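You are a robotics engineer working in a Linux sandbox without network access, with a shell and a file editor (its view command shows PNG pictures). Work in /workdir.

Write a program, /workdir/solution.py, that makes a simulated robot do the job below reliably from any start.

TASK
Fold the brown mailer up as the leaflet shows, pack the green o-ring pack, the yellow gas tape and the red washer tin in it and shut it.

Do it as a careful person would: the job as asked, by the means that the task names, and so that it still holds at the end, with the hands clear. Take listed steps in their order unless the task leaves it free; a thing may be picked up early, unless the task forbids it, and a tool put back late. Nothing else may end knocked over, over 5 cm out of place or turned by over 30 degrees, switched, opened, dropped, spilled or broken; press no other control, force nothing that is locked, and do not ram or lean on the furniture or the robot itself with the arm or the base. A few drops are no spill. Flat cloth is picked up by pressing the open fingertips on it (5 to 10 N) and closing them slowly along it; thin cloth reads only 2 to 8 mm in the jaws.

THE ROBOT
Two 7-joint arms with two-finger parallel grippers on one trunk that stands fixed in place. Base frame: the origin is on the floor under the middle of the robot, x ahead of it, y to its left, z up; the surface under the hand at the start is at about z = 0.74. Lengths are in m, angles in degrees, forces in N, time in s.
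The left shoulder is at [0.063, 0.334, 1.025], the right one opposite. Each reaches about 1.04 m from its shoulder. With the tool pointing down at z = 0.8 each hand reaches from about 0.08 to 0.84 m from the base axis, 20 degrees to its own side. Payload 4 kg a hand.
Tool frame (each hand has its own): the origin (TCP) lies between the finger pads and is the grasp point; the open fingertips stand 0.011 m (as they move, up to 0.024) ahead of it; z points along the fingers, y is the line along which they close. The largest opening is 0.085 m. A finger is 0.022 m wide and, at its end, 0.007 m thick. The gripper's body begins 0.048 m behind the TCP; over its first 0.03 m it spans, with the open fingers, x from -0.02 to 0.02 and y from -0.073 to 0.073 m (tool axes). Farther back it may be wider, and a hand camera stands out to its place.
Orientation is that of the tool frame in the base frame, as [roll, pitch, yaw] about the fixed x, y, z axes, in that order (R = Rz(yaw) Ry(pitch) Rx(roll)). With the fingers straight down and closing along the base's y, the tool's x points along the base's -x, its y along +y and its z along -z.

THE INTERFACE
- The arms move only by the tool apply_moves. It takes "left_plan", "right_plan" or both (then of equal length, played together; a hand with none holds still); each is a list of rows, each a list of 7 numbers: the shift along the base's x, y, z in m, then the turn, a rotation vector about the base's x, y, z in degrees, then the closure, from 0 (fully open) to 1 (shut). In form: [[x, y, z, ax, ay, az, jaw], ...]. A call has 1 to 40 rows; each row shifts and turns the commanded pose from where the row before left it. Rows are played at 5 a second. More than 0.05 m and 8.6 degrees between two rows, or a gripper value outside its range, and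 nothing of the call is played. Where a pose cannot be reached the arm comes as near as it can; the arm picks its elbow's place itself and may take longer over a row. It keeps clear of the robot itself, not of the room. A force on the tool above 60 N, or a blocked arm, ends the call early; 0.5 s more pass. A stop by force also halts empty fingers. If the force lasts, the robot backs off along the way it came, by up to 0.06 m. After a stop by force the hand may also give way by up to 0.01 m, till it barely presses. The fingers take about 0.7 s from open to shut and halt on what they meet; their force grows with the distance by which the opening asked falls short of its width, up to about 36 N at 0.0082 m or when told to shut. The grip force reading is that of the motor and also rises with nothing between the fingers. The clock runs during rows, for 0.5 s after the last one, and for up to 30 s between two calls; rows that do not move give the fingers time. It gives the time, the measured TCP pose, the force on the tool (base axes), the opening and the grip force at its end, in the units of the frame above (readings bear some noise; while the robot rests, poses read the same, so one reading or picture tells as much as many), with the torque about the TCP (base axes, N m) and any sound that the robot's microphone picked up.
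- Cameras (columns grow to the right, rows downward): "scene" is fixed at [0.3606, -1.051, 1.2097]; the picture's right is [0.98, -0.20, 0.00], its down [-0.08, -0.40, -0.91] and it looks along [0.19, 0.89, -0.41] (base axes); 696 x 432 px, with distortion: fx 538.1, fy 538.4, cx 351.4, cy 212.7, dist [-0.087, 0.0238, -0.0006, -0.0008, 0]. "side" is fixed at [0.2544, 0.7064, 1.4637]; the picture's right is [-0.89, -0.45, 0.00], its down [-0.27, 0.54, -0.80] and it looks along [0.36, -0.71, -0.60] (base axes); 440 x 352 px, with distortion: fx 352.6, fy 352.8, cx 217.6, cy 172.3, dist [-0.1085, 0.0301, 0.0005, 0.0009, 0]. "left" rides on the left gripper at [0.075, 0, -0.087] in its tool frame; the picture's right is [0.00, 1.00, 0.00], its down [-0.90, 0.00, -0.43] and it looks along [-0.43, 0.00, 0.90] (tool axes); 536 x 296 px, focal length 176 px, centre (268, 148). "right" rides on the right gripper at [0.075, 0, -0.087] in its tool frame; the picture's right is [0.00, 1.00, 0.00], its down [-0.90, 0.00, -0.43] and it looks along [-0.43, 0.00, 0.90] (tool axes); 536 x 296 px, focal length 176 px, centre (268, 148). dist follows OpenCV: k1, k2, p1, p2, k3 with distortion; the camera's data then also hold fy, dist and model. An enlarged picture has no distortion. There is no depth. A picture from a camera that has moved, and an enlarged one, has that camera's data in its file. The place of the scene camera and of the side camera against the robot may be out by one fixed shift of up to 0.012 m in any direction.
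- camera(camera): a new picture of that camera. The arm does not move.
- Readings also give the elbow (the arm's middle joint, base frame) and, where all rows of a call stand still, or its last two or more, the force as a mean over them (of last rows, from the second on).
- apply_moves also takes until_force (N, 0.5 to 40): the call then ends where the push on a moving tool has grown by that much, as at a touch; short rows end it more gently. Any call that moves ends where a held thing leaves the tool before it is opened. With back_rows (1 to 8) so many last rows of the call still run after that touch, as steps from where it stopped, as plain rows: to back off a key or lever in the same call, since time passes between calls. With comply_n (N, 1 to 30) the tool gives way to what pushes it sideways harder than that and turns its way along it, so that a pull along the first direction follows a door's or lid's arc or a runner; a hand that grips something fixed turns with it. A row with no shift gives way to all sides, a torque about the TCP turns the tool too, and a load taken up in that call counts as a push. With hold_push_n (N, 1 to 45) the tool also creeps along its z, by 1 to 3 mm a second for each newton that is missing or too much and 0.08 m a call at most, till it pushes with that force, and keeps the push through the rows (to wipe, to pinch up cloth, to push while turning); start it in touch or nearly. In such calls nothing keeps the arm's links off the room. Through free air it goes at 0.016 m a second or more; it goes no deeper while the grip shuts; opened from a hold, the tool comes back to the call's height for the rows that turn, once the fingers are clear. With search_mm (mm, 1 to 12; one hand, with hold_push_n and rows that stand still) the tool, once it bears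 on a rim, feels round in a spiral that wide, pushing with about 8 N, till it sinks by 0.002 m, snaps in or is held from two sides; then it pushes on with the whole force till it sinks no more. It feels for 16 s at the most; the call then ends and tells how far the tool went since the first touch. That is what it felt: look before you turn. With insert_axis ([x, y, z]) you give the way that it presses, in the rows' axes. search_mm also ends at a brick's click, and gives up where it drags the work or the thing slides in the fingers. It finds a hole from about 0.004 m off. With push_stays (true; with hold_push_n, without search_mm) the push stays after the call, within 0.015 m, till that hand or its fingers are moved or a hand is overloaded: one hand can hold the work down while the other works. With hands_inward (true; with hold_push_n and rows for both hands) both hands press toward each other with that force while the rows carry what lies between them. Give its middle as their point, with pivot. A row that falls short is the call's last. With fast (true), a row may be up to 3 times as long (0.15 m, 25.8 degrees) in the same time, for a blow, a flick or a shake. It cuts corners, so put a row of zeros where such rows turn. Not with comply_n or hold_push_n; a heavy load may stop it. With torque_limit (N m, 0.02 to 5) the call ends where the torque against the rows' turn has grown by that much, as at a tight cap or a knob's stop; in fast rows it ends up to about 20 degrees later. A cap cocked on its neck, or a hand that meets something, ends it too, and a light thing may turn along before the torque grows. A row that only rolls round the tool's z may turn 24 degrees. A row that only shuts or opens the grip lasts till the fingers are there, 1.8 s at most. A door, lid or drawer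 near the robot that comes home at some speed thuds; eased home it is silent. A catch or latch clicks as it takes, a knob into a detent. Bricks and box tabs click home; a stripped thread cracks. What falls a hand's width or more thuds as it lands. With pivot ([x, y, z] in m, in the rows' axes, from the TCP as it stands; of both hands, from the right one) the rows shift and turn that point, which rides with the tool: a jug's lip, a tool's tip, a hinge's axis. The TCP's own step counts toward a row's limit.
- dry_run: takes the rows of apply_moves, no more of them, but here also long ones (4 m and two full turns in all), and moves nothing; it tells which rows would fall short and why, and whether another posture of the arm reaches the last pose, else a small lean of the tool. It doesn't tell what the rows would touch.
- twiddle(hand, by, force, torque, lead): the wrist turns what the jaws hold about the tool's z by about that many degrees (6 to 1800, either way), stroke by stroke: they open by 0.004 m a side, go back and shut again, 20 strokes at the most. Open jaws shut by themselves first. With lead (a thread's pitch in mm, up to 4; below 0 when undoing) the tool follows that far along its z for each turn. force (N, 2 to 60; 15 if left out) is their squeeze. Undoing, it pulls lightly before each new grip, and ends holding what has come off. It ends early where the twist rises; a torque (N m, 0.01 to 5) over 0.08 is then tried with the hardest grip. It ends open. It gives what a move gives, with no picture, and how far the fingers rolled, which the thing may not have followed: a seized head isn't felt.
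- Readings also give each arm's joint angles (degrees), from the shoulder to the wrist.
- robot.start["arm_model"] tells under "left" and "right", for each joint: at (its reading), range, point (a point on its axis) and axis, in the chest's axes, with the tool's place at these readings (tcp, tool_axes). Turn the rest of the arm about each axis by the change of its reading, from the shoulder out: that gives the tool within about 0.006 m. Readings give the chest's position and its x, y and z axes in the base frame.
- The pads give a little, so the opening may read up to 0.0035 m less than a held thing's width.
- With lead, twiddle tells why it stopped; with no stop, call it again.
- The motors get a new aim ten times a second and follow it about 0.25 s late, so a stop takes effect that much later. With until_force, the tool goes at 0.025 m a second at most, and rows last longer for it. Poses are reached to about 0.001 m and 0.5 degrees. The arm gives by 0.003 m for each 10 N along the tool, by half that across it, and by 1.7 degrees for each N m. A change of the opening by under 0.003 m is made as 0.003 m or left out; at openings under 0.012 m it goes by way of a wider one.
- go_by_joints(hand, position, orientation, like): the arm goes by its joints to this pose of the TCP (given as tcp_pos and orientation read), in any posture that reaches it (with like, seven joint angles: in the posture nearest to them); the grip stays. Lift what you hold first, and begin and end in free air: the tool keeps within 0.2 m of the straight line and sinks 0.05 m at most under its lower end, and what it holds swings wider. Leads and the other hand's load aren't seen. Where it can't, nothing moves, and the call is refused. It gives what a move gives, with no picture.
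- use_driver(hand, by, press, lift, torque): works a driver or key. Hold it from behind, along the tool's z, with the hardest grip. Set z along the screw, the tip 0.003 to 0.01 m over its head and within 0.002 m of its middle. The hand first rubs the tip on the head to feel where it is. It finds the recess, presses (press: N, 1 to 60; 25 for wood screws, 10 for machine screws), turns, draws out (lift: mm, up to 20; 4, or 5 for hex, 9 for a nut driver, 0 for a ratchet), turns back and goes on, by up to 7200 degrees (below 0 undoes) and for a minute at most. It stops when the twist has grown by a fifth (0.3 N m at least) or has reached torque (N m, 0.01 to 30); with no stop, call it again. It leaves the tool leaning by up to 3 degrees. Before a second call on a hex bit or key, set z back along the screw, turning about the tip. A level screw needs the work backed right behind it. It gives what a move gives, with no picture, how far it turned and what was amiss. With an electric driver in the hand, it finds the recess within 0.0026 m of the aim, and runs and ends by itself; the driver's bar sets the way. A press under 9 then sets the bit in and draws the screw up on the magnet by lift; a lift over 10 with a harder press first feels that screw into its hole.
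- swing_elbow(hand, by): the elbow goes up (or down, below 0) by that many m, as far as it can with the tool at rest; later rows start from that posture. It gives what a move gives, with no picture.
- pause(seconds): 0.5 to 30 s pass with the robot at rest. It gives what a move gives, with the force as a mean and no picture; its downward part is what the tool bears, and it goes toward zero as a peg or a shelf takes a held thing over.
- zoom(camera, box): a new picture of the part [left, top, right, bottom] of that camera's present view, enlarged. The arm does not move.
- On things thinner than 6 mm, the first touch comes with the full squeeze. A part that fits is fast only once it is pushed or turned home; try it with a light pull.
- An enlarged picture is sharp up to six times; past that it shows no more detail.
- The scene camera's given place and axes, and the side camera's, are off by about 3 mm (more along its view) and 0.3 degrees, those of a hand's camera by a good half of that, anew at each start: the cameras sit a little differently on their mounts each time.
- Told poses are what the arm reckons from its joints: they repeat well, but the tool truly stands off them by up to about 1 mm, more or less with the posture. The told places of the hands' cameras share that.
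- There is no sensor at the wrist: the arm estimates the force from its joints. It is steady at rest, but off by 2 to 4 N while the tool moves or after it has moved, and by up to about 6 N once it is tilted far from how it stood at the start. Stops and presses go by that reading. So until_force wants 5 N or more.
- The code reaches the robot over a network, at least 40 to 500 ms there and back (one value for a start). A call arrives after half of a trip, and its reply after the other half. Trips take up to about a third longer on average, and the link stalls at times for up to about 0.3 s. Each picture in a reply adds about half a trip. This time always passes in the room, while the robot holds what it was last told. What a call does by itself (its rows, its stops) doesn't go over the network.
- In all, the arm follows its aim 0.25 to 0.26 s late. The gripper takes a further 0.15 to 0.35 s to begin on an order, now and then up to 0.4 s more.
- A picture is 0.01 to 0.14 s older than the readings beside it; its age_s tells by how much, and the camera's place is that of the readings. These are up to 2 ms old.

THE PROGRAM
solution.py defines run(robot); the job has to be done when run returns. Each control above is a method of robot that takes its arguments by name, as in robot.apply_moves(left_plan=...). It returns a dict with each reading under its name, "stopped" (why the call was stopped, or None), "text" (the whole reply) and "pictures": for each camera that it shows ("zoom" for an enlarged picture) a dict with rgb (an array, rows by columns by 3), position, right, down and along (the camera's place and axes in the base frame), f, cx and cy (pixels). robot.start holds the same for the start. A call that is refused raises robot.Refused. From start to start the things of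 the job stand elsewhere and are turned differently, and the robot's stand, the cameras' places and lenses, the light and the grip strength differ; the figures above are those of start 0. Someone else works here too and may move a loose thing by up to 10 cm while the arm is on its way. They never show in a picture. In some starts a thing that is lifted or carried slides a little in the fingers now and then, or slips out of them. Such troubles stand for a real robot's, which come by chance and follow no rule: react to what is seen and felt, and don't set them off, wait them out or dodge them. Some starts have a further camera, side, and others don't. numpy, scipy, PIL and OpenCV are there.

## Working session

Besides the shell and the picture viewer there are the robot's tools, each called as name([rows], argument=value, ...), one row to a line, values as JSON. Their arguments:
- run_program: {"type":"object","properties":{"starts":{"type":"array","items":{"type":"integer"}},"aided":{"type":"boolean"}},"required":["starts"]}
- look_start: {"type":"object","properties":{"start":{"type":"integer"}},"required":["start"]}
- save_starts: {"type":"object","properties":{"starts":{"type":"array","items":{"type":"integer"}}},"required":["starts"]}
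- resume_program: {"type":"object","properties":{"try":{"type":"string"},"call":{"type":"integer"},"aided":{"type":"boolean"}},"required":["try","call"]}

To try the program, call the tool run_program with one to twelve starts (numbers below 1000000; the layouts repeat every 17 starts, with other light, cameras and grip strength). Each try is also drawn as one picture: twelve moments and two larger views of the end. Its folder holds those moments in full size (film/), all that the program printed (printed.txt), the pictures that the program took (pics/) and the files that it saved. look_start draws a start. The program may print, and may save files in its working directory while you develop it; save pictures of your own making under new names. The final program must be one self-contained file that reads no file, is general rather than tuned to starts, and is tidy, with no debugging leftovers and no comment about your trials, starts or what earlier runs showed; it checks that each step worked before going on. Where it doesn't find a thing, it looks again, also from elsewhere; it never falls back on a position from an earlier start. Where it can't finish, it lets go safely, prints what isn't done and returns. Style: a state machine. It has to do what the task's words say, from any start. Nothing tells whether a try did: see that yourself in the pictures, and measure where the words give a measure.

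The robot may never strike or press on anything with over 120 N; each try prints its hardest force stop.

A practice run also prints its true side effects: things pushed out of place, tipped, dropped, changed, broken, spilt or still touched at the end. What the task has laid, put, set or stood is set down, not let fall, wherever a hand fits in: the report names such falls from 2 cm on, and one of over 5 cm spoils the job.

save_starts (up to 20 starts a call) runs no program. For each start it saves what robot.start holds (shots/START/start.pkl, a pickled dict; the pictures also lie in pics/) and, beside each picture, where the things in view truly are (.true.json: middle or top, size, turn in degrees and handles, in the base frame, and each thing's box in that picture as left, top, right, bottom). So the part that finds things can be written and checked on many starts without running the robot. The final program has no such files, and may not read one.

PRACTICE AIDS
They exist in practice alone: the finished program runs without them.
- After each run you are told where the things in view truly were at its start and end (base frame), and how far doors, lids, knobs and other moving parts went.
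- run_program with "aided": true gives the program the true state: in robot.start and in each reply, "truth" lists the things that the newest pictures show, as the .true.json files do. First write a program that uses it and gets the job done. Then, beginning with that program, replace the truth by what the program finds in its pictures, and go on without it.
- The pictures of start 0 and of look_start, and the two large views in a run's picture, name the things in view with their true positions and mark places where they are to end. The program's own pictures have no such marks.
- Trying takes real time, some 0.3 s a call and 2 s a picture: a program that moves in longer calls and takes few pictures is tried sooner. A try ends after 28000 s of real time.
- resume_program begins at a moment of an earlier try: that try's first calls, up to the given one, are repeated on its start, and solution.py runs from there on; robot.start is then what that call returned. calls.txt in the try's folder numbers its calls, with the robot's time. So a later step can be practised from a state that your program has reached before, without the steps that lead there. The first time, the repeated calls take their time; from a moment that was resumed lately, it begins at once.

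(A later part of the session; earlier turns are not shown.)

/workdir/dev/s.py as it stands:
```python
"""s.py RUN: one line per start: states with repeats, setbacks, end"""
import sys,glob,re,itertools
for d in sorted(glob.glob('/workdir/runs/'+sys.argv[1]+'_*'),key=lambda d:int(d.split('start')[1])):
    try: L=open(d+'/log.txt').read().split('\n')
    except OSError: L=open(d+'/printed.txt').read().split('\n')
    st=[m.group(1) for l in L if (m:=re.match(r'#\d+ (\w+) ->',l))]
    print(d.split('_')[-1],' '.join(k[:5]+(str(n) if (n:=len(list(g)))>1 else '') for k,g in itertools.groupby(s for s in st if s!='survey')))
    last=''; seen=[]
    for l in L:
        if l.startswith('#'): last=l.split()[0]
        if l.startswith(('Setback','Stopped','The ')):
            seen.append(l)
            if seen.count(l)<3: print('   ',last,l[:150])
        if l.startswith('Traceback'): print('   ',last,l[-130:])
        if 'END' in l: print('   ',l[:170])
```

run_program(starts=[2,3,4,5,10,11], aided=true)

```text
start 2: the program ran to its end; ended at 1499 s after 514 calls; force stops 0; side effects: none; picture: runs/057_start2/film.png
truly, at the start (base frame, m): brown mailer middle [0.605, -0.011, 0.741], turned -111.0 degrees; green o-ring pack middle [0.77, -0.272, 0.748], turned 40.0 degrees; brown mailer inside top [0.609, -0.012, 0.743], turned -111.0 degrees; yellow gas tape middle [0.552, -0.306, 0.748], turned 136.0 degrees; red washer tin middle [0.735, 0.322, 0.748], turned -119.0 degrees; brown mailer left front ear middle [0.563, 0.135, 0.741], turned to -0.0 degrees (shut 90.0, open 0.0); brown mailer front wall middle [0.518, 0.023, 0.741], turned to 0.0 degrees (shut 90.0, open 0.0); brown mailer right inner wall middle [0.53, -0.205, 0.741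], turned to 0.0 degrees (shut 90.0, open 0.0); brown mailer right wall top middle [0.544, -0.17, 0.741], turned to 0.0 degrees (shut 90.0, open 0.0); brown mailer left outer wall middle [0.653, 0.113, 0.741], turned to -0.0 degrees (shut 90.0, open 0.0); brown mailer left wall top middle [0.667, 0.148, 0.741], turned to 0.0 degrees (shut 90.0, open 0.0); brown mailer right outer wall middle [0.557, -0.135, 0.741], turned to -0.0 degrees (shut 90.0, open 0.0); brown mailer left inner wall middle [0.68, 0.183, 0.741], turned to 0.0 degrees (shut 90.0, open 0.0); brown mailer right front ear middle [0.475, -0.091, 0.741], turned to -0.0 degrees (shut 90.0, open 0.0); brown mailer right back ear middle [0.647, -0.157, 0.741], turned to 0.0 degrees (shut 90.0, open 0.0); brown mailer left back ear middle [0.735, 0.069, 0.741], turned to 0.0 degrees (shut 90.0, open 0.0)
truly, at the end (base frame, m): brown mailer middle [0.554, -0.005, 0.741], turned -87.0 degrees; green o-ring pack middle [0.531, -0.012, 0.751], turned 93.0 degrees; brown mailer inside top [0.558, -0.004, 0.743], turned -87.0 degrees; yellow gas tape middle [0.584, -0.053, 0.751], turned 138.0 degrees; red washer tin middle [0.578, 0.017, 0.751], turned -118.0 degrees; brown mailer right wall top middle [0.559, -0.1, 0.81], turned to 90.7 degrees (shut 90.0, open 0.0); brown mailer left wall top middle [0.55, 0.09, 0.811], turned to 90.2 degrees (shut 90.0, open 0.0); brown mailer right front ear middle [0.526, -0.101, 0.775], turned to 89.5 degrees (shut 90.0, open 0.0); brown mailer left front ear middle [0.517, 0.089, 0.775], turned to 89.5 degrees (shut 90.0, open 0.0); brown mailer right outer wall middle [0.559, -0.103, 0.776], turned to 89.6 degrees (shut 90.0, open 0.0); brown mailer left outer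 wall middle [0.55, 0.094, 0.776], turned to 89.6 degrees (shut 90.0, open 0.0); brown mailer right inner wall middle [0.559, -0.096, 0.776], turned to 88.8 degrees (shut 90.0, open 0.0); brown mailer right lid wing middle [0.559, -0.087, 0.783], turned to 100.6 degrees (shut 90.0, open 0.0); brown mailer left inner wall middle [0.55, 0.087, 0.777], turned to 89.2 degrees (shut 90.0, open 0.0); brown mailer left lid wing middle [0.552, 0.076, 0.783], turned to 103.2 degrees (shut 90.0, open 0.0); brown mailer left back ear middle [0.582, 0.092, 0.774], turned to 89.5 degrees (shut 90.0, open 0.0)
truly, parts that move: brown mailer left front ear turns from 90 (shut) to 0 (open) degrees: -0 at the start, -59.5 to 171.9 on the way, 89.5 at the end; brown mailer front wall turns from 90 (shut) to 0 (open) degrees: 0 at the start, -0.2 to 157.4 on the way, 89.3 at the end; brown mailer right inner wall turns from 90 (shut) to 0 (open) degrees: 0 at the start, 0 to 106.7 on the way, 88.8 at the end; brown mailer right wall top turns from 90 (shut) to 0 (open) degrees: 0 at the start, 0 to 98 on the way, 90.7 at the end; brown mailer left outer wall turns from 90 (shut) to 0 (open) degrees: -0 at the start, -0 to 90.4 on the way, 89.6 at the end; brown mailer left wall top turns from 90 (shut) to 0 (open) degrees: 0 at the start, -0.2 to 98.2 on the way, 90.2 at the end; brown mailer right outer wall turns from 90 (shut) to 0 (open) degrees: -0 at the start, -0 to 90.4 on the way, 89.6 at the end; brown mailer left inner wall turns from 90 (shut) to 0 (open) degrees: 0 at the start, -1.1 to 107.2 on the way, 89.2 at the end

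start 3: the program ran to its end; ended at 1587 s after 561 calls; force stops 0; side effects: none; picture: runs/057_start3/film.png
truly, at the start (base frame, m): brown mailer middle [0.595, 0.028, 0.741], turned -122.0 degrees; green o-ring pack middle [0.65, -0.289, 0.748], turned 113.0 degrees; brown mailer inside top [0.598, 0.026, 0.743], turned -122.0 degrees; yellow gas tape middle [0.555, -0.258, 0.748], turned -120.0 degrees; red washer tin middle [0.517, 0.404, 0.748], turned -42.0 degrees; brown mailer right inner wall middle [0.484, -0.148, 0.741], turned to 0.0 degrees (shut 90.0, open 0.0); brown mailer right wall top middle [0.504, -0.117, 0.741], turned to 0.0 degrees (shut 90.0, open 0.0); brown mailer left front ear middle [0.581, 0.18, 0.741], turned to -0.0 degrees (shut 90.0, open 0.0); brown mailer right outer wall middle [0.524, -0.085, 0.741], turned to -0.0 degrees (shut 90.0, open 0.0); brown mailer right back ear middle [0.608, -0.124, 0.741], turned to 0.0 degrees (shut 90.0, open 0.0); brown mailer front wall middle [0.516, 0.078, 0.741], turned to 0.0 degrees (shut 90.0, open 0.0); brown mailer right front ear middle [0.452, -0.026, 0.741], turned to -0.0 degrees (shut 90.0, open 0.0); brown mailer right lid wing middle [0.692, -0.166, 0.741], turned to 0.0 degrees (shut 90.0, open 0.0); brown mailer left outer wall middle [0.665, 0.141, 0.741], turned to -0.0 degrees (shut 90.0, open 0.0); brown mailer left wall top middle [0.685, 0.173, 0.741], turned to 0.0 degrees (shut 90.0, open 0.0); brown mailer left inner wall middle [0.705, 0.204, 0.741], turned to 0.0 degrees (shut 90.0, open 0.0)
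truly, at the end (base frame, m): brown mailer middle [0.56, 0.003, 0.741], turned -88.0 degrees; green o-ring pack middle [0.535, 0.002, 0.751], turned 93.0 degrees; brown mailer inside top [0.564, 0.003, 0.743], turned -88.0 degrees; yellow gas tape middle [0.589, -0.042, 0.751], turned -123.0 degrees; red washer tin middle [0.583, 0.028, 0.751], turned -39.0 degrees; brown mailer left wall top middle [0.556, 0.098, 0.81], turned to 90.6 degrees (shut 90.0, open 0.0); brown mailer right wall top middle [0.563, -0.092, 0.81], turned to 90.6 degrees (shut 90.0, open 0.0); brown mailer left front ear middle [0.523, 0.097, 0.775], turned to 89.5 degrees (shut 90.0, open 0.0); brown mailer right front ear middle [0.53, -0.093, 0.775], turned to 89.5 degrees (shut 90.0, open 0.0); brown mailer left outer wall middle [0.556, 0.102, 0.776], turned to 89.6 degrees (shut 90.0, open 0.0); brown mailer left inner wall middle [0.556, 0.095, 0.776], turned to 88.8 degrees (shut 90.0, open 0.0); brown mailer right outer wall middle [0.564, -0.095, 0.776], turned to 89.6 degrees (shut 90.0, open 0.0); brown mailer left lid wing middle [0.558, 0.084, 0.783], turned to 103.2 degrees (shut 90.0, open 0.0); brown mailer right inner wall middle [0.563, -0.088, 0.776], turned to 88.8 degrees (shut 90.0, open 0.0); brown mailer right lid wing middle [0.564, -0.078, 0.783], turned to 102.5 degrees (shut 90.0, open 0.0); brown mailer left back ear middle [0.588, 0.1, 0.774], turned to 89.5 degrees (shut 90.0, open 0.0)
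truly, parts that move: brown mailer right inner wall turns from 90 (shut) to 0 (open) degrees: 0 at the start, 0 to 109.2 on the way, 88.8 at the end; brown mailer right wall top turns from 90 (shut) to 0 (open) degrees: 0 at the start, 0 to 98 on the way, 90.6 at the end; brown mailer left front ear turns from 90 (shut) to 0 (open) degrees: -0 at the start, -62.1 to 167.1 on the way, 89.5 at the end; brown mailer right outer wall turns from 90 (shut) to 0 (open) degrees: -0 at the start, -0 to 90.6 on the way, 89.6 at the end; brown mailer right back ear turns from 90 (shut) to 0 (open) degrees: 0 at the start, -65.2 to 162.7 on the way, 89.5 at the end; brown mailer front wall turns from 90 (shut) to 0 (open) degrees: 0 at the start, -0.2 to 158 on the way, 89.3 at the end; brown mailer right front ear turns from 90 (shut) to 0 (open) degrees: -0 at the start, -64.4 to 166.8 on the way, 89.5 at the end; brown mailer right lid wing turns from 90 (shut) to 0 (open) degrees: 0 at the start, 0 to 172 on the way, 102.5 at the end

start 4: the program ran to its end; ended at 1453 s after 526 calls; force stops 0; side effects: none; picture: runs/057_start4/film.png
truly, at the start (base frame, m): brown mailer middle [0.557, -0.058, 0.741], turned -98.0 degrees; green o-ring pack middle [0.724, -0.319, 0.748], turned -162.0 degrees; brown mailer inside top [0.561, -0.059, 0.743], turned -98.0 degrees; yellow gas tape middle [0.584, -0.442, 0.748], turned 42.0 degrees; red washer tin middle [0.679, 0.296, 0.748], turned 62.0 degrees; brown mailer left outer wall middle [0.575, 0.073, 0.741], turned to -0.0 degrees (shut 90.0, open 0.0); brown mailer left wall top middle [0.58, 0.111, 0.741], turned to 0.0 degrees (shut 90.0, open 0.0); brown mailer left front ear middle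 [0.482, 0.074, 0.741], turned to -0.0 degrees (shut 90.0, open 0.0); brown mailer left inner wall middle [0.585, 0.148, 0.741], turned to 0.0 degrees (shut 90.0, open 0.0); brown mailer left back ear middle [0.665, 0.049, 0.741], turned to 0.0 degrees (shut 90.0, open 0.0); brown mailer front wall middle [0.465, -0.046, 0.741], turned to 0.0 degrees (shut 90.0, open 0.0); brown mailer right inner wall middle [0.529, -0.264, 0.741], turned to 0.0 degrees (shut 90.0, open 0.0); brown mailer right wall top middle [0.534, -0.228, 0.741], turned to 0.0 degrees (shut 90.0, open 0.0); brown mailer right front ear middle [0.449, -0.166, 0.741], turned to -0.0 degrees (shut 90.0, open 0.0); brown mailer right outer wall middle [0.539, -0.19, 0.741], turned to -0.0 degrees (shut 90.0, open 0.0); brown mailer back wall middle [0.65, -0.071, 0.741], turned to -0.0 degrees (shut 90.0, open 0.0)
truly, at the end (base frame, m): brown mailer middle [0.555, 0.006, 0.741], turned -88.0 degrees; green o-ring pack middle [0.524, 0.003, 0.751], turned -87.0 degrees; brown mailer inside top [0.559, 0.006, 0.743], turned -88.0 degrees; yellow gas tape middle [0.581, -0.042, 0.751], turned 47.0 degrees; red washer tin middle [0.583, 0.028, 0.751], turned 63.0 degrees; brown mailer left wall top middle [0.552, 0.101, 0.81], turned to 91.1 degrees (shut 90.0, open 0.0); brown mailer right wall top middle [0.559, -0.089, 0.81], turned to 90.5 degrees (shut 90.0, open 0.0); brown mailer left front ear middle [0.519, 0.099, 0.775], turned to 89.5 degrees (shut 90.0, open 0.0); brown mailer left outer wall middle [0.552, 0.104, 0.776], turned to 89.6 degrees (shut 90.0, open 0.0); brown mailer right front ear middle [0.526, -0.091, 0.775], turned to 89.5 degrees (shut 90.0, open 0.0); brown mailer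 left inner wall middle [0.552, 0.097, 0.776], turned to 88.3 degrees (shut 90.0, open 0.0); brown mailer left lid wing middle [0.554, 0.087, 0.783], turned to 103.2 degrees (shut 90.0, open 0.0); brown mailer right outer wall middle [0.559, -0.093, 0.776], turned to 89.6 degrees (shut 90.0, open 0.0); brown mailer right inner wall middle [0.559, -0.086, 0.776], turned to 88.9 degrees (shut 90.0, open 0.0); brown mailer left back ear middle [0.584, 0.102, 0.774], turned to 89.5 degrees (shut 90.0, open 0.0); brown mailer right lid wing middle [0.56, -0.077, 0.783], turned to 100.5 degrees (shut 90.0, open 0.0)
truly, parts that move: brown mailer left outer wall turns from 90 (shut) to 0 (open) degrees: -0 at the start, -0 to 90.4 on the way, 89.6 at the end; brown mailer left wall top turns from 90 (shut) to 0 (open) degrees: 0 at the start, -0.1 to 99.2 on the way, 91.1 at the end; brown mailer left front ear turns from 90 (shut) to 0 (open) degrees: -0 at the start, -42.5 to 166.7 on the way, 89.5 at the end; brown mailer left inner wall turns from 90 (shut) to 0 (open) degrees: 0 at the start, -1.1 to 107.3 on the way, 88.3 at the end; brown mailer left back ear turns from 90 (shut) to 0 (open) degrees: 0 at the start, -43.2 to 165.1 on the way, 89.5 at the end; brown mailer front wall turns from 90 (shut) to 0 (open) degrees: 0 at the start, 0 to 152.7 on the way, 89.3 at the end; brown mailer right inner wall turns from 90 (shut) to 0 (open) degrees: 0 at the start, -0.2 to 106.8 on the way, 88.9 at the end; brown mailer right wall top turns from 90 (shut) to 0 (open) degrees: 0 at the start, 0 to 98.6 on the way, 90.5 at the end

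start 5: the program ran to its end; ended at 1531 s after 534 calls; force stops 0; side effects: none; picture: runs/057_start5/film.png
truly, at the start (base frame, m): brown mailer middle [0.553, -0.094, 0.741], turned -57.0 degrees; green o-ring pack middle [0.472, -0.456, 0.748], turned 171.0 degrees; brown mailer inside top [0.556, -0.092, 0.743], turned -57.0 degrees; yellow gas tape middle [0.377, -0.252, 0.748], turned -60.0 degrees; red washer tin middle [0.418, 0.199, 0.748], turned 6.0 degrees; brown mailer left back ear middle [0.564, 0.058, 0.741], turned to 0.0 degrees (shut 90.0, open 0.0); brown mailer left wall top middle [0.46, 0.049, 0.741], turned to 0.0 degrees (shut 90.0, open 0.0); brown mailer left outer wall middle [0.48, 0.017, 0.741], turned to -0.0 degrees (shut 90.0, open 0.0); brown mailer left inner wall middle [0.439, 0.08, 0.741], turned to 0.0 degrees (shut 90.0, open 0.0); brown mailer left lid wing middle [0.647, 0.101, 0.741], turned to 0.0 degrees (shut 90.0, open 0.0); brown mailer back wall middle [0.631, -0.043, 0.741], turned to -0.0 degrees (shut 90.0, open 0.0); brown mailer left front ear middle [0.409, -0.043, 0.741], turned to -0.0 degrees (shut 90.0, open 0.0); brown mailer lid middle [0.708, 0.007, 0.741], turned to -0.0 degrees (shut 90.0, open 0.0); brown mailer right inner wall middle [0.666, -0.269, 0.741], turned to 0.0 degrees (shut 90.0, open 0.0); brown mailer front wall middle [0.475, -0.145, 0.741], turned to 0.0 degrees (shut 90.0, open 0.0); brown mailer right front ear middle [0.542, -0.246, 0.741], turned to -0.0 degrees (shut 90.0, open 0.0)
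truly, at the end (base frame, m): brown mailer middle [0.56, -0.003, 0.741], turned -86.0 degrees; green o-ring pack middle [0.537, -0.004, 0.751], turned 94.0 degrees; brown mailer inside top [0.564, -0.003, 0.743], turned -86.0 degrees; yellow gas tape middle [0.59, -0.047, 0.751], turned -61.0 degrees; red washer tin middle [0.586, 0.024, 0.751], turned 12.0 degrees; brown mailer left wall top middle [0.553, 0.092, 0.81], turned to 91.1 degrees (shut 90.0, open 0.0); brown mailer right wall top middle [0.566, -0.098, 0.81], turned to 91.4 degrees (shut 90.0, open 0.0); brown mailer right front ear middle [0.533, -0.101, 0.775], turned to 89.5 degrees (shut 90.0, open 0.0); brown mailer left front ear middle [0.52, 0.089, 0.775], turned to 89.5 degrees (shut 90.0, open 0.0); brown mailer left outer wall middle [0.553, 0.095, 0.776], turned to 89.6 degrees (shut 90.0, open 0.0); brown mailer right outer wall middle [0.566, -0.102, 0.776], turned to 89.6 degrees (shut 90.0, open 0.0); brown mailer left inner wall middle [0.553, 0.088, 0.776], turned to 88.3 degrees (shut 90.0, open 0.0); brown mailer right inner wall middle [0.566, -0.095, 0.776], turned to 88.0 degrees (shut 90.0, open 0.0); brown mailer left lid wing middle [0.555, 0.078, 0.783], turned to 103.2 degrees (shut 90.0, open 0.0); brown mailer right lid wing middle [0.566, -0.084, 0.783], turned to 102.7 degrees (shut 90.0, open 0.0); brown mailer left back ear middle [0.585, 0.094, 0.774], turned to 89.5 degrees (shut 90.0, open 0.0)
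truly, parts that move: brown mailer left back ear turns from 90 (shut) to 0 (open) degrees: 0 at the start, -28.8 to 162.6 on the way, 89.5 at the end; brown mailer left wall top turns from 90 (shut) to 0 (open) degrees: 0 at the start, 0 to 98.4 on the way, 91.1 at the end; brown mailer left outer wall turns from 90 (shut) to 0 (open) degrees: -0 at the start, -0 to 90.4 on the way, 89.6 at the end; brown mailer left inner wall turns from 90 (shut) to 0 (open) degrees: 0 at the start, -1 to 104.9 on the way, 88.3 at the end; brown mailer left lid wing turns from 90 (shut) to 0 (open) degrees: 0 at the start, 0 to 172 on the way, 103.2 at the end; brown mailer back wall turns from 90 (shut) to 0 (open) degrees: -0 at the start, -0 to 148.6 on the way, 91.1 at the end; brown mailer left front ear turns from 90 (shut) to 0 (open) degrees: -0 at the start, -28.2 to 169.1 on the way, 89.5 at the end; brown mailer lid turns from 90 (shut) to 0 (open) degrees: -0 at the start, -1.3 to 91.2 on the way, 91.2 at the end

start 10: the program ran to its end; ended at 1662 s after 533 calls; force stops 0; side effects: none; picture: runs/057_start10/film.png
truly, at the start (base frame, m): brown mailer middle [0.574, -0.075, 0.741], turned -123.0 degrees; green o-ring pack middle [0.509, -0.42, 0.748], turned 73.0 degrees; brown mailer inside top [0.578, -0.077, 0.743], turned -123.0 degrees; yellow gas tape middle [0.381, -0.346, 0.748], turned -74.0 degrees; red washer tin middle [0.379, 0.319, 0.748], turned -63.0 degrees; brown mailer right inner wall middle [0.462, -0.25, 0.741], turned to 0.0 degrees (shut 90.0, open 0.0); brown mailer right back ear middle [0.586, -0.227, 0.741], turned to 0.0 degrees (shut 90.0, open 0.0); brown mailer right wall top middle [0.482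, -0.219, 0.741], turned to 0.0 degrees (shut 90.0, open 0.0); brown mailer right outer wall middle [0.502, -0.187, 0.741], turned to -0.0 degrees (shut 90.0, open 0.0); brown mailer right lid wing middle [0.669, -0.27, 0.741], turned to 0.0 degrees (shut 90.0, open 0.0); brown mailer front wall middle [0.496, -0.024, 0.741], turned to 0.0 degrees (shut 90.0, open 0.0); brown mailer right front ear middle [0.431, -0.127, 0.741], turned to -0.0 degrees (shut 90.0, open 0.0); brown mailer left front ear middle [0.562, 0.077, 0.741], turned to -0.0 degrees (shut 90.0, open 0.0); brown mailer back wall middle [0.653, -0.126, 0.741], turned to -0.0 degrees (shut 90.0, open 0.0); brown mailer lid middle [0.73, -0.175, 0.741], turned to -0.0 degrees (shut 90.0, open 0.0); brown mailer left outer wall middle [0.646, 0.037, 0.741], turned to -0.0 degrees (shut 90.0, open 0.0)
truly, at the end (base frame, m): brown mailer middle [0.539, 0.003, 0.741], turned -87.0 degrees; green o-ring pack middle [0.509, -0.001, 0.751], turned 101.0 degrees; brown mailer inside top [0.543, 0.004, 0.743], turned -87.0 degrees; yellow gas tape middle [0.566, -0.038, 0.751], turned -95.0 degrees; red washer tin middle [0.553, 0.034, 0.751], turned -98.0 degrees; brown mailer left wall top middle [0.533, 0.098, 0.81], turned to 90.6 degrees (shut 90.0, open 0.0); brown mailer right wall top middle [0.545, -0.092, 0.811], turned to 89.9 degrees (shut 90.0, open 0.0); brown mailer left lid wing middle [0.53, 0.084, 0.799], turned to 103.2 degrees (shut 90.0, open 0.0); brown mailer left front ear middle [0.501, 0.096, 0.775], turned to 89.5 degrees (shut 90.0, open 0.0); brown mailer left outer wall middle [0.533, 0.102, 0.776], turned to 89.6 degrees (shut 90.0, open 0.0); brown mailer right lid wing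 middle [0.54, -0.079, 0.799], turned to 100.8 degrees (shut 90.0, open 0.0); brown mailer right front ear middle [0.512, -0.094, 0.775], turned to 89.5 degrees (shut 90.0, open 0.0); brown mailer left inner wall middle [0.534, 0.095, 0.776], turned to 88.8 degrees (shut 90.0, open 0.0); brown mailer right outer wall middle [0.545, -0.095, 0.776], turned to 89.6 degrees (shut 90.0, open 0.0); brown mailer right inner wall middle [0.545, -0.088, 0.777], turned to 89.5 degrees (shut 90.0, open 0.0); brown mailer left back ear middle [0.565, 0.1, 0.774], turned to 89.5 degrees (shut 90.0, open 0.0)
truly, parts that move: brown mailer right inner wall turns from 90 (shut) to 0 (open) degrees: 0 at the start, 0 to 105.4 on the way, 89.5 at the end; brown mailer right back ear turns from 90 (shut) to 0 (open) degrees: 0 at the start, -58.5 to 166.4 on the way, 89.5 at the end; brown mailer right wall top turns from 90 (shut) to 0 (open) degrees: 0 at the start, 0 to 98 on the way, 89.9 at the end; brown mailer right outer wall turns from 90 (shut) to 0 (open) degrees: -0 at the start, -0 to 90.4 on the way, 89.6 at the end; brown mailer right lid wing turns from 90 (shut) to 0 (open) degrees: 0 at the start, 0 to 172 on the way, 100.8 at the end; brown mailer front wall turns from 90 (shut) to 0 (open) degrees: 0 at the start, 0 to 149.3 on the way, 89.5 at the end; brown mailer right front ear turns from 90 (shut) to 0 (open) degrees: -0 at the start, -58.8 to 164 on the way, 89.5 at the end; brown mailer left front ear turns from 90 (shut) to 0 (open) degrees: -0 at the start, -30.8 to 168.4 on the way, 89.5 at the end

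start 11: the program ran to its end; ended at 1680 s after 596 calls; force stops 0; side effects: none; picture: runs/057_start11/film.png
truly, at the start (base frame, m): brown mailer middle [0.565, 0.026, 0.741], turned 114.0 degrees; green o-ring pack middle [0.668, -0.266, 0.748], turned -145.0 degrees; brown mailer inside top [0.561, 0.024, 0.743], turned 114.0 degrees; yellow gas tape middle [0.431, -0.293, 0.748], turned 57.0 degrees; red washer tin middle [0.573, 0.335, 0.748], turned 84.0 degrees; brown mailer left lid wing middle [0.442, -0.153, 0.741], turned to 0.0 degrees (shut 90.0, open 0.0); brown mailer left back ear middle [0.53, -0.122, 0.741], turned to 0.0 degrees (shut 90.0, open 0.0); brown mailer left inner wall middle [0.65, -0.164, 0.741], turned to 0.0 degrees (shut 90.0, open 0.0); brown mailer left wall top middle [0.635, -0.13, 0.741], turned to 0.0 degrees (shut 90.0, open 0.0); brown mailer right back ear middle [0.431, 0.099, 0.741], turned to 0.0 degrees (shut 90.0, open 0.0); brown mailer left outer wall middle [0.619, -0.095, 0.741], turned to -0.0 degrees (shut 90.0, open 0.0); brown mailer right outer wall middle [0.511, 0.147, 0.741], turned to -0.0 degrees (shut 90.0, open 0.0); brown mailer right wall top middle [0.495, 0.182, 0.741], turned to 0.0 degrees (shut 90.0, open 0.0); brown mailer right inner wall middle [0.48, 0.216, 0.741], turned to 0.0 degrees (shut 90.0, open 0.0); brown mailer right lid wing middle [0.349, 0.053, 0.741], turned to 0.0 degrees (shut 90.0, open 0.0); brown mailer back wall middle [0.479, -0.012, 0.741], turned to -0.0 degrees (shut 90.0, open 0.0)
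truly, at the end (base frame, m): brown mailer middle [0.553, 0.0, 0.741], turned -87.0 degrees; green o-ring pack middle [0.529, 0.003, 0.751], turned -87.0 degrees; brown mailer inside top [0.557, 0.0, 0.743], turned -87.0 degrees; yellow gas tape middle [0.583, -0.042, 0.751], turned 55.0 degrees; red washer tin middle [0.58, 0.03, 0.751], turned 87.0 degrees; brown mailer left wall top middle [0.549, 0.095, 0.81], turned to 90.9 degrees (shut 90.0, open 0.0); brown mailer right wall top middle [0.557, -0.095, 0.81], turned to 90.6 degrees (shut 90.0, open 0.0); brown mailer left front ear middle [0.516, 0.093, 0.775], turned to 89.5 degrees (shut 90.0, open 0.0); brown mailer right front ear middle [0.524, -0.097, 0.775], turned to 89.5 degrees (shut 90.0, open 0.0); brown mailer left outer wall middle [0.549, 0.098, 0.776], turned to 89.6 degrees (shut 90.0, open 0.0); brown mailer right outer wall middle [0.558, -0.099, 0.776], turned to 89.6 degrees (shut 90.0, open 0.0); brown mailer left inner wall middle [0.549, 0.091, 0.776], turned to 88.5 degrees (shut 90.0, open 0.0); brown mailer left lid wing middle [0.551, 0.081, 0.783], turned to 103.2 degrees (shut 90.0, open 0.0); brown mailer right inner wall middle [0.557, -0.092, 0.776], turned to 88.8 degrees (shut 90.0, open 0.0); brown mailer right lid wing middle [0.558, -0.083, 0.783], turned to 100.1 degrees (shut 90.0, open 0.0); brown mailer left back ear middle [0.581, 0.096, 0.774], turned to 89.5 degrees (shut 90.0, open 0.0)
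truly, parts that move: brown mailer left lid wing turns from 90 (shut) to 0 (open) degrees: 0 at the start, 0 to 172 on the way, 103.2 at the end; brown mailer left back ear turns from 90 (shut) to 0 (open) degrees: 0 at the start, -57.2 to 161.9 on the way, 89.5 at the end; brown mailer left inner wall turns from 90 (shut) to 0 (open) degrees: 0 at the start, -1.6 to 101.5 on the way, 88.5 at the end; brown mailer left wall top turns from 90 (shut) to 0 (open) degrees: 0 at the start, -0.1 to 98.2 on the way, 90.9 at the end; brown mailer right back ear turns from 90 (shut) to 0 (open) degrees: 0 at the start, -61.5 to 163.6 on the way, 89.5 at the end; brown mailer left outer wall turns from 90 (shut) to 0 (open) degrees: -0 at the start, -0 to 90.3 on the way, 89.6 at the end; brown mailer right outer wall turns from 90 (shut) to 0 (open) degrees: -0 at the start, -0 to 90.4 on the way, 89.6 at the end; brown mailer right wall top turns from 90 (shut) to 0 (open) degrees: 0 at the start, 0 to 98.2 on the way, 90.6 at the end
```

```bash
cd /workdir; python3 dev/s.py 057; for s in 2 3 4 5 10 11; do echo == $s; grep -E "pv=|pushed" runs/057_start$s/log.txt | sed -E 's/ [RL] lag=\[[^]]*\]//g' | cut -c1-150 | grep -E "in box gre|pushed|tucked|released|22 |eased|pressed|lowered|tuck="; done
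```

```text
start2 make_4 calib lift_2 raise recov raise2 fold_3 strai2 roll_3 pack stow pack stow push_ stow pack stow slide stow pack creas2 gathe shut_
    #103 Setback in raise_walls: go_by_joints was refused: it found no way there; nothing moved
    #513 shut_lid -> END t=1498 at=[23. -7. 3.] err=[-1.2 -2.5 0.1] pv=-24 true:gre[ 6. -24. 11.] yel[50. 27. 11.] red[-21. 25. 11.]
start3 make_6 calib lift_2 raise3 fold_3 strai2 roll_3 pack stow pack stow push_ stow pack stow slide stow pack creas2 gathe shut_
    #561 shut_lid -> END t=1586 at=[33. 3. 3.] err=[ 2.8 -0.4 0.3] pv=-25 true:gre[ 0. -25. 11.] yel[46. 27. 11.] red[-24. 24. 11.]
start4 make_3 calib lift_2 raise3 fold_3 strai2 roll_3 pack recov pack stow pack stow push_ stow pack stow pack creas2 gathe shut_
    #323 Setback in pack: the green o-ring pack is not where it was
    #526 shut_lid -> END t=1452 at=[26. 3. 2.] err=[ 1. -3. 0.2] pv=-31 true:gre[ 2. -31. 11.] yel[49. 24. 11.] red[-21. 28. 11.]
start5 make_5 calib lift_2 raise3 fold_3 strai2 roll_3 pack stow pack stow push_ stow pack stow slide stow pack creas2 gathe shut_
    #534 shut_lid -> END t=1530 at=[30. -2. 4.] err=[ 0.3 1.2 -0. ] pv=-23 true:gre[ -1. -23. 11.] yel[46. 27. 11.] red[-25. 28. 11.]
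start10 make_4 calib lift_2 raise3 fold_3 strai2 roll_3 pack stow pack stow push_ stow pack stow slide stow pack creas2 gathe recov gathe
    #461 Setback in gather_flaps: the lid is not between the fingers
    #533 ile "solution.py", line 1790, in shut_lid raise GiveUp("the lid does not stay shut") <run_path>.GiveUp: the lid does not stay shut
start11 make_10 calib lift_2 raise3 fold_3 strai2 roll_3 pack stow pack stow push_ stow pack stow slide stow pack creas2 gathe shut_
    #596 shut_lid -> END t=1679 at=[23. 1. 3.] err=[-0.3 1.6 -0.2] pv=-24 true:gre[ -4. -24. 11.] yel[43. 28. 11.] red[-29. 28. 11.]
== 2
#433 pushed F=[ 0 -1 1] g=69.3 err=[-1. -2.3 0.2] pv=-18 true:gre[ 6. -18. 11.] yel[49. 32. 11.] red[-20. 29. 11.]
#443 in box gre 0.95 [ 6.3 -16.9] err=[-0.8 -2.5 0.2] pv=-18 true:gre[ 6. -18. 11.] yel[48. 32. 11.] red[-20. 29. 11.]
#469 held F=[ 0 -1 -2] g=4.3 err=[-1.4 -2.8 0.1] tuck=4 pv=-19
#484 tuck flat F=[ 2 -4 7] g=0.0 err=[-1.6 -2.3 0.1] tuck=143 pv=-19
#489 look 0.95 at=[16. -7. 3.] err=[-1.3 -1.9 0.2] lid=-2/-0 tuck=76/77 lw=172/172 pv=-19
#494 lowered F=[1 0 8] g=7.2 F=[-2 -3 4] g=7.5 err=[-2.4 -2.1 0. ] lid=51 pv=-19
#495 released F=[-3 -1 1] g=28.7 err=[-2.4 -1.4 0. ] pv=-20
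#498 tucked F=[ 0 -5 2] g=55.1 err=[-5.2 -2.2 -0.3] tuck=115 rw=101 pv=-20
#499 released F=[-2 -4 0] g=31.3 err=[-9.5 -3.9 -0.3] lid=53 tuck=113 lw=103 pv=-21
#501 22 F=[1 1 3] g=51.9 err=[-14.4 -3.1 0. ] lid=70 tuck=104 pv=-24
#502 eased F=[0 1 5] g=85.3 err=[-11.4 -2.6 0.2] lid=68 pv=-24
#504 pressed F=[ 2 1 10] g=86.1 err=[-8.7 -2.6 0.2] lid=91 tuck=88 pv=-24
== 3
#481 pushed F=[ 3 -2 3] g=68.8 pv=-19 true:gre[ 2. -19. 11.] yel[46. 31. 11.] red[-21. 28. 11.]
#490 in box gre 0.95 [ 1.1 -16.9] pv=-19 true:gre[ 1. -19. 11.] yel[46. 31. 11.] red[-21. 28. 11.]
#522 swept F=[-3 -2 -3] g=23.2 lw=149 z=2 pv=-19
#532 tuck flat F=[ 3 -6 7] g=0.0 err=[-1.6 -2.3 0.2] tuck=145 pv=-19
#537 look 0.93 at=[21. -1. 2.] err=[-0.8 -1.1 0.4] lid=-2/-1 tuck=78/77 lw=172/172 pv=-20
#542 lowered F=[ 0 -2 4] g=7.6 F=[-1 1 1] g=7.6 lid=51 pv=-20
#543 released F=[ 0 -3 0] g=31.2 pv=-21
#546 tucked F=[ 3 -8 1] g=54.3 err=[-4.2 -0.4 -0.5] tuck=115 rw=103 pv=-21
#548 released F=[-1 0 -2] g=28.9 err=[-10.3 -4.3 -2.4] lid=53 lw=103 pv=-23
#549 22 F=[ 1 -2 1] g=51.7 err=[-14.3 -3.6 -1.2] lid=68 tuck=106 pv=-25
#550 eased F=[ 1 -1 3] g=85.1 err=[-12.2 -3.8 -0.9] lid=66 pv=-25
#552 pressed F=[ 1 -2 4] g=85.9 err=[-9.3 -3.8 -0.5] lid=91 tuck=88 pv=-25
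== 4
#497 tuck flat F=[ 0 -6 11] g=0.0 err=[ 2.8 1.5 -0.3] lid=1 tuck=142 z=2 pv=-26
#502 look 0.87 at=[18. 4. 2.] err=[4.3 3.2 0.2] lid=-4/-1 tuck=79/76 lw=170/172 pv=-26
#507 lowered F=[-4 1 4] g=8.0 F=[ 6 -2 2] g=8.0 lid=51 pv=-27
#508 released F=[ 2 -2 0] g=28.5 err=[-2.7 -2.1 0.2] pv=-28
#511 tucked F=[ 1 -3 3] g=54.4 err=[-3.8 -2.4 -0.5] tuck=115 rw=101 pv=-28
#512 released F=[ 2 -1 -1] g=30.7 err=[-5.7 -2.8 -0.2] lw=103 pv=-30
#514 22 F=[0 0 2] g=52.5 err=[-11.4 -2.3 0.4] lid=69 tuck=108 pv=-33
#515 eased F=[ 1 -1 2] g=85.1 err=[-8.9 -2.3 0.3] tuck=104 pv=-32
#517 pressed F=[1 1 8] g=86.1 err=[-6.8 -1.8 0.2] lid=91 tuck=88 pv=-31
== 5
#454 pushed F=[-1 0 -2] g=69.1 pv=-17 true:gre[ -0. -17. 11.] yel[45. 31. 11.] red[-23. 31. 11.]
#464 in box gre 0.95 [ 0.4 -17.4] pv=-17 true:gre[ 0. -17. 11.] yel[45. 31. 11.] red[-23. 31. 11.]
#505 tuck flat F=[ 1 -4 5] g=0.0 tuck=145 z=2 pv=-18
#510 look 0.89 at=[21. -7. 3.] err=[ 0.3 -0.7 0.3] lid=-1/-0 tuck=79/77 lw=172/172 z=2 pv=-17
#515 lowered F=[-3 5 0] g=7.6 F=[4 2 6] g=7.6 lid=50 pv=-20
#516 released F=[-1 3 -2] g=28.3 pv=-19
#519 tucked F=[ 1 -4 0] g=54.4 err=[-3.7 -0.5 -0.9] tuck=115 rw=103 pv=-20
#521 released F=[2 3 1] g=30.7 err=[-10.4 -3.8 -2.8] lid=52 tuck=109 lw=103 pv=-22
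#522 22 F=[0 3 2] g=52.8 err=[-13.7 -3.9 -1.5] lid=66 tuck=105 pv=-23
#523 eased F=[1 5 3] g=85.2 err=[-11.4 -3.4 -1. ] pv=-23
#525 pressed F=[3 3 5] g=85.9 err=[-8.6 -3.6 -0.6] lid=91 tuck=88 pv=-23
== 10
#431 pushed F=[ 0 -1 0] g=69.2 pv=-20 true:gre[ 3. -20. 11.] yel[45. 31. 11.] red[-22. 30. 11.]
#440 in box gre 0.95 [ 3.7 -18.2] pv=-20 true:gre[ 2. -20. 11.] yel[45. 31. 11.] red[-22. 30. 11.]
#447 held F=[ 0 0 -1] g=4.4 tuck=4 pv=-20
#450 swept F=[ 4 3 -2] g=0.0 err=[-2.1 0.6 -0.1] tuck=2 rw=129 z=2 pv=-21
#465 gather_flaps -> recover t=1418 at=[19. -8. 1.] err=[-0.3 -0. 0. ] tuck=5 pv=-21
#505 tuck flat F=[ 2 -6 8] g=0.0 lid=0 tuck=145 z=2 pv=-29
#510 look 0.89 at=[5. 2. 3.] err=[0.7 0.8 0.6] lid=-2/-1 tuck=80/78 lw=175/172 z=2 pv=-29
#515 lowered F=[2 5 2] g=8.0 F=[3 2 4] g=7.6 err=[-2.3 1.1 -0.1] lid=51 pv=-29
#516 released F=[ 1 4 -2] g=31.2 err=[-2.2 0.8 -0.4] pv=-29
#519 tucked F=[ 1 -5 1] g=55.3 err=[-5.2 -1. -1.2] tuck=115 rw=101 pv=-30
#520 released F=[1 2 0] g=28.3 err=[-8.4 -2.1 -0.4] lw=103 pv=-30
#521 22 F=[1 1 4] g=53.2 err=[-11.2 -1.4 0.2] lid=67 tuck=109 pv=-32
#522 eased F=[1 1 3] g=85.1 err=[-8.1 -1.3 -0.5] tuck=105 pv=-31
#524 pressed F=[ 3 0 13] g=86.8 err=[-5.7 -1.1 -0.4] lid=83 tuck=96 pv=-31
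== 11
#516 pushed F=[1 1 0] g=68.8 err=[0.2 2. 0.1] pv=-19 true:gre[ -3. -19. 11.] yel[43. 32. 11.] red[-25. 31. 11.]
#522 look 0.86 at=[12. -3. 1.] err=[0.2 1.9 0.1] lo=94/90! pv=-19
#525 in box gre 0.95 [ -0.9 -17.9] pv=-19 true:gre[ -3. -19. 11.] yel[43. 32. 11.] red[-25. 32. 11.]
#552 held F=[ 0 1 -1] g=2.7 tuck=1 z=2 pv=-19
#567 tuck flat F=[ 2 -4 7] g=0.0 err=[-0.8 -2.8 -0.2] tuck=144 z=2 pv=-19
#572 look 0.89 at=[17. -5. 3.] err=[ 0.4 -1.7 0.3] lid=-2/-1 tuck=78/77 lo=94/90! lw=173/172 z=2 pv=-19
#577 lowered F=[-2 6 7] g=7.2 F=[3 1 4] g=7.6 lid=51 pv=-20
#578 released F=[-1 5 3] g=28.9 pv=-20
#581 tucked F=[ 1 -2 1] g=54.7 err=[-3.7 -2. -0.4] tuck=115 rw=100 pv=-20
#583 released F=[3 1 0] g=31.2 err=[-7.7 -5.9 -1.5] lid=52 lw=103 pv=-23
#584 22 F=[0 2 2] g=51.3 err=[-10.7 -4.9 -0.4] lid=66 tuck=110 pv=-25
#585 eased F=[-2 3 4] g=85.1 err=[-7.7 -4.9 -0.4] tuck=105 pv=-24
#587 pressed F=[1 1 4] g=85.9 err=[-5.7 -4.4 -0.3] lid=91 tuck=88 pv=-24
```

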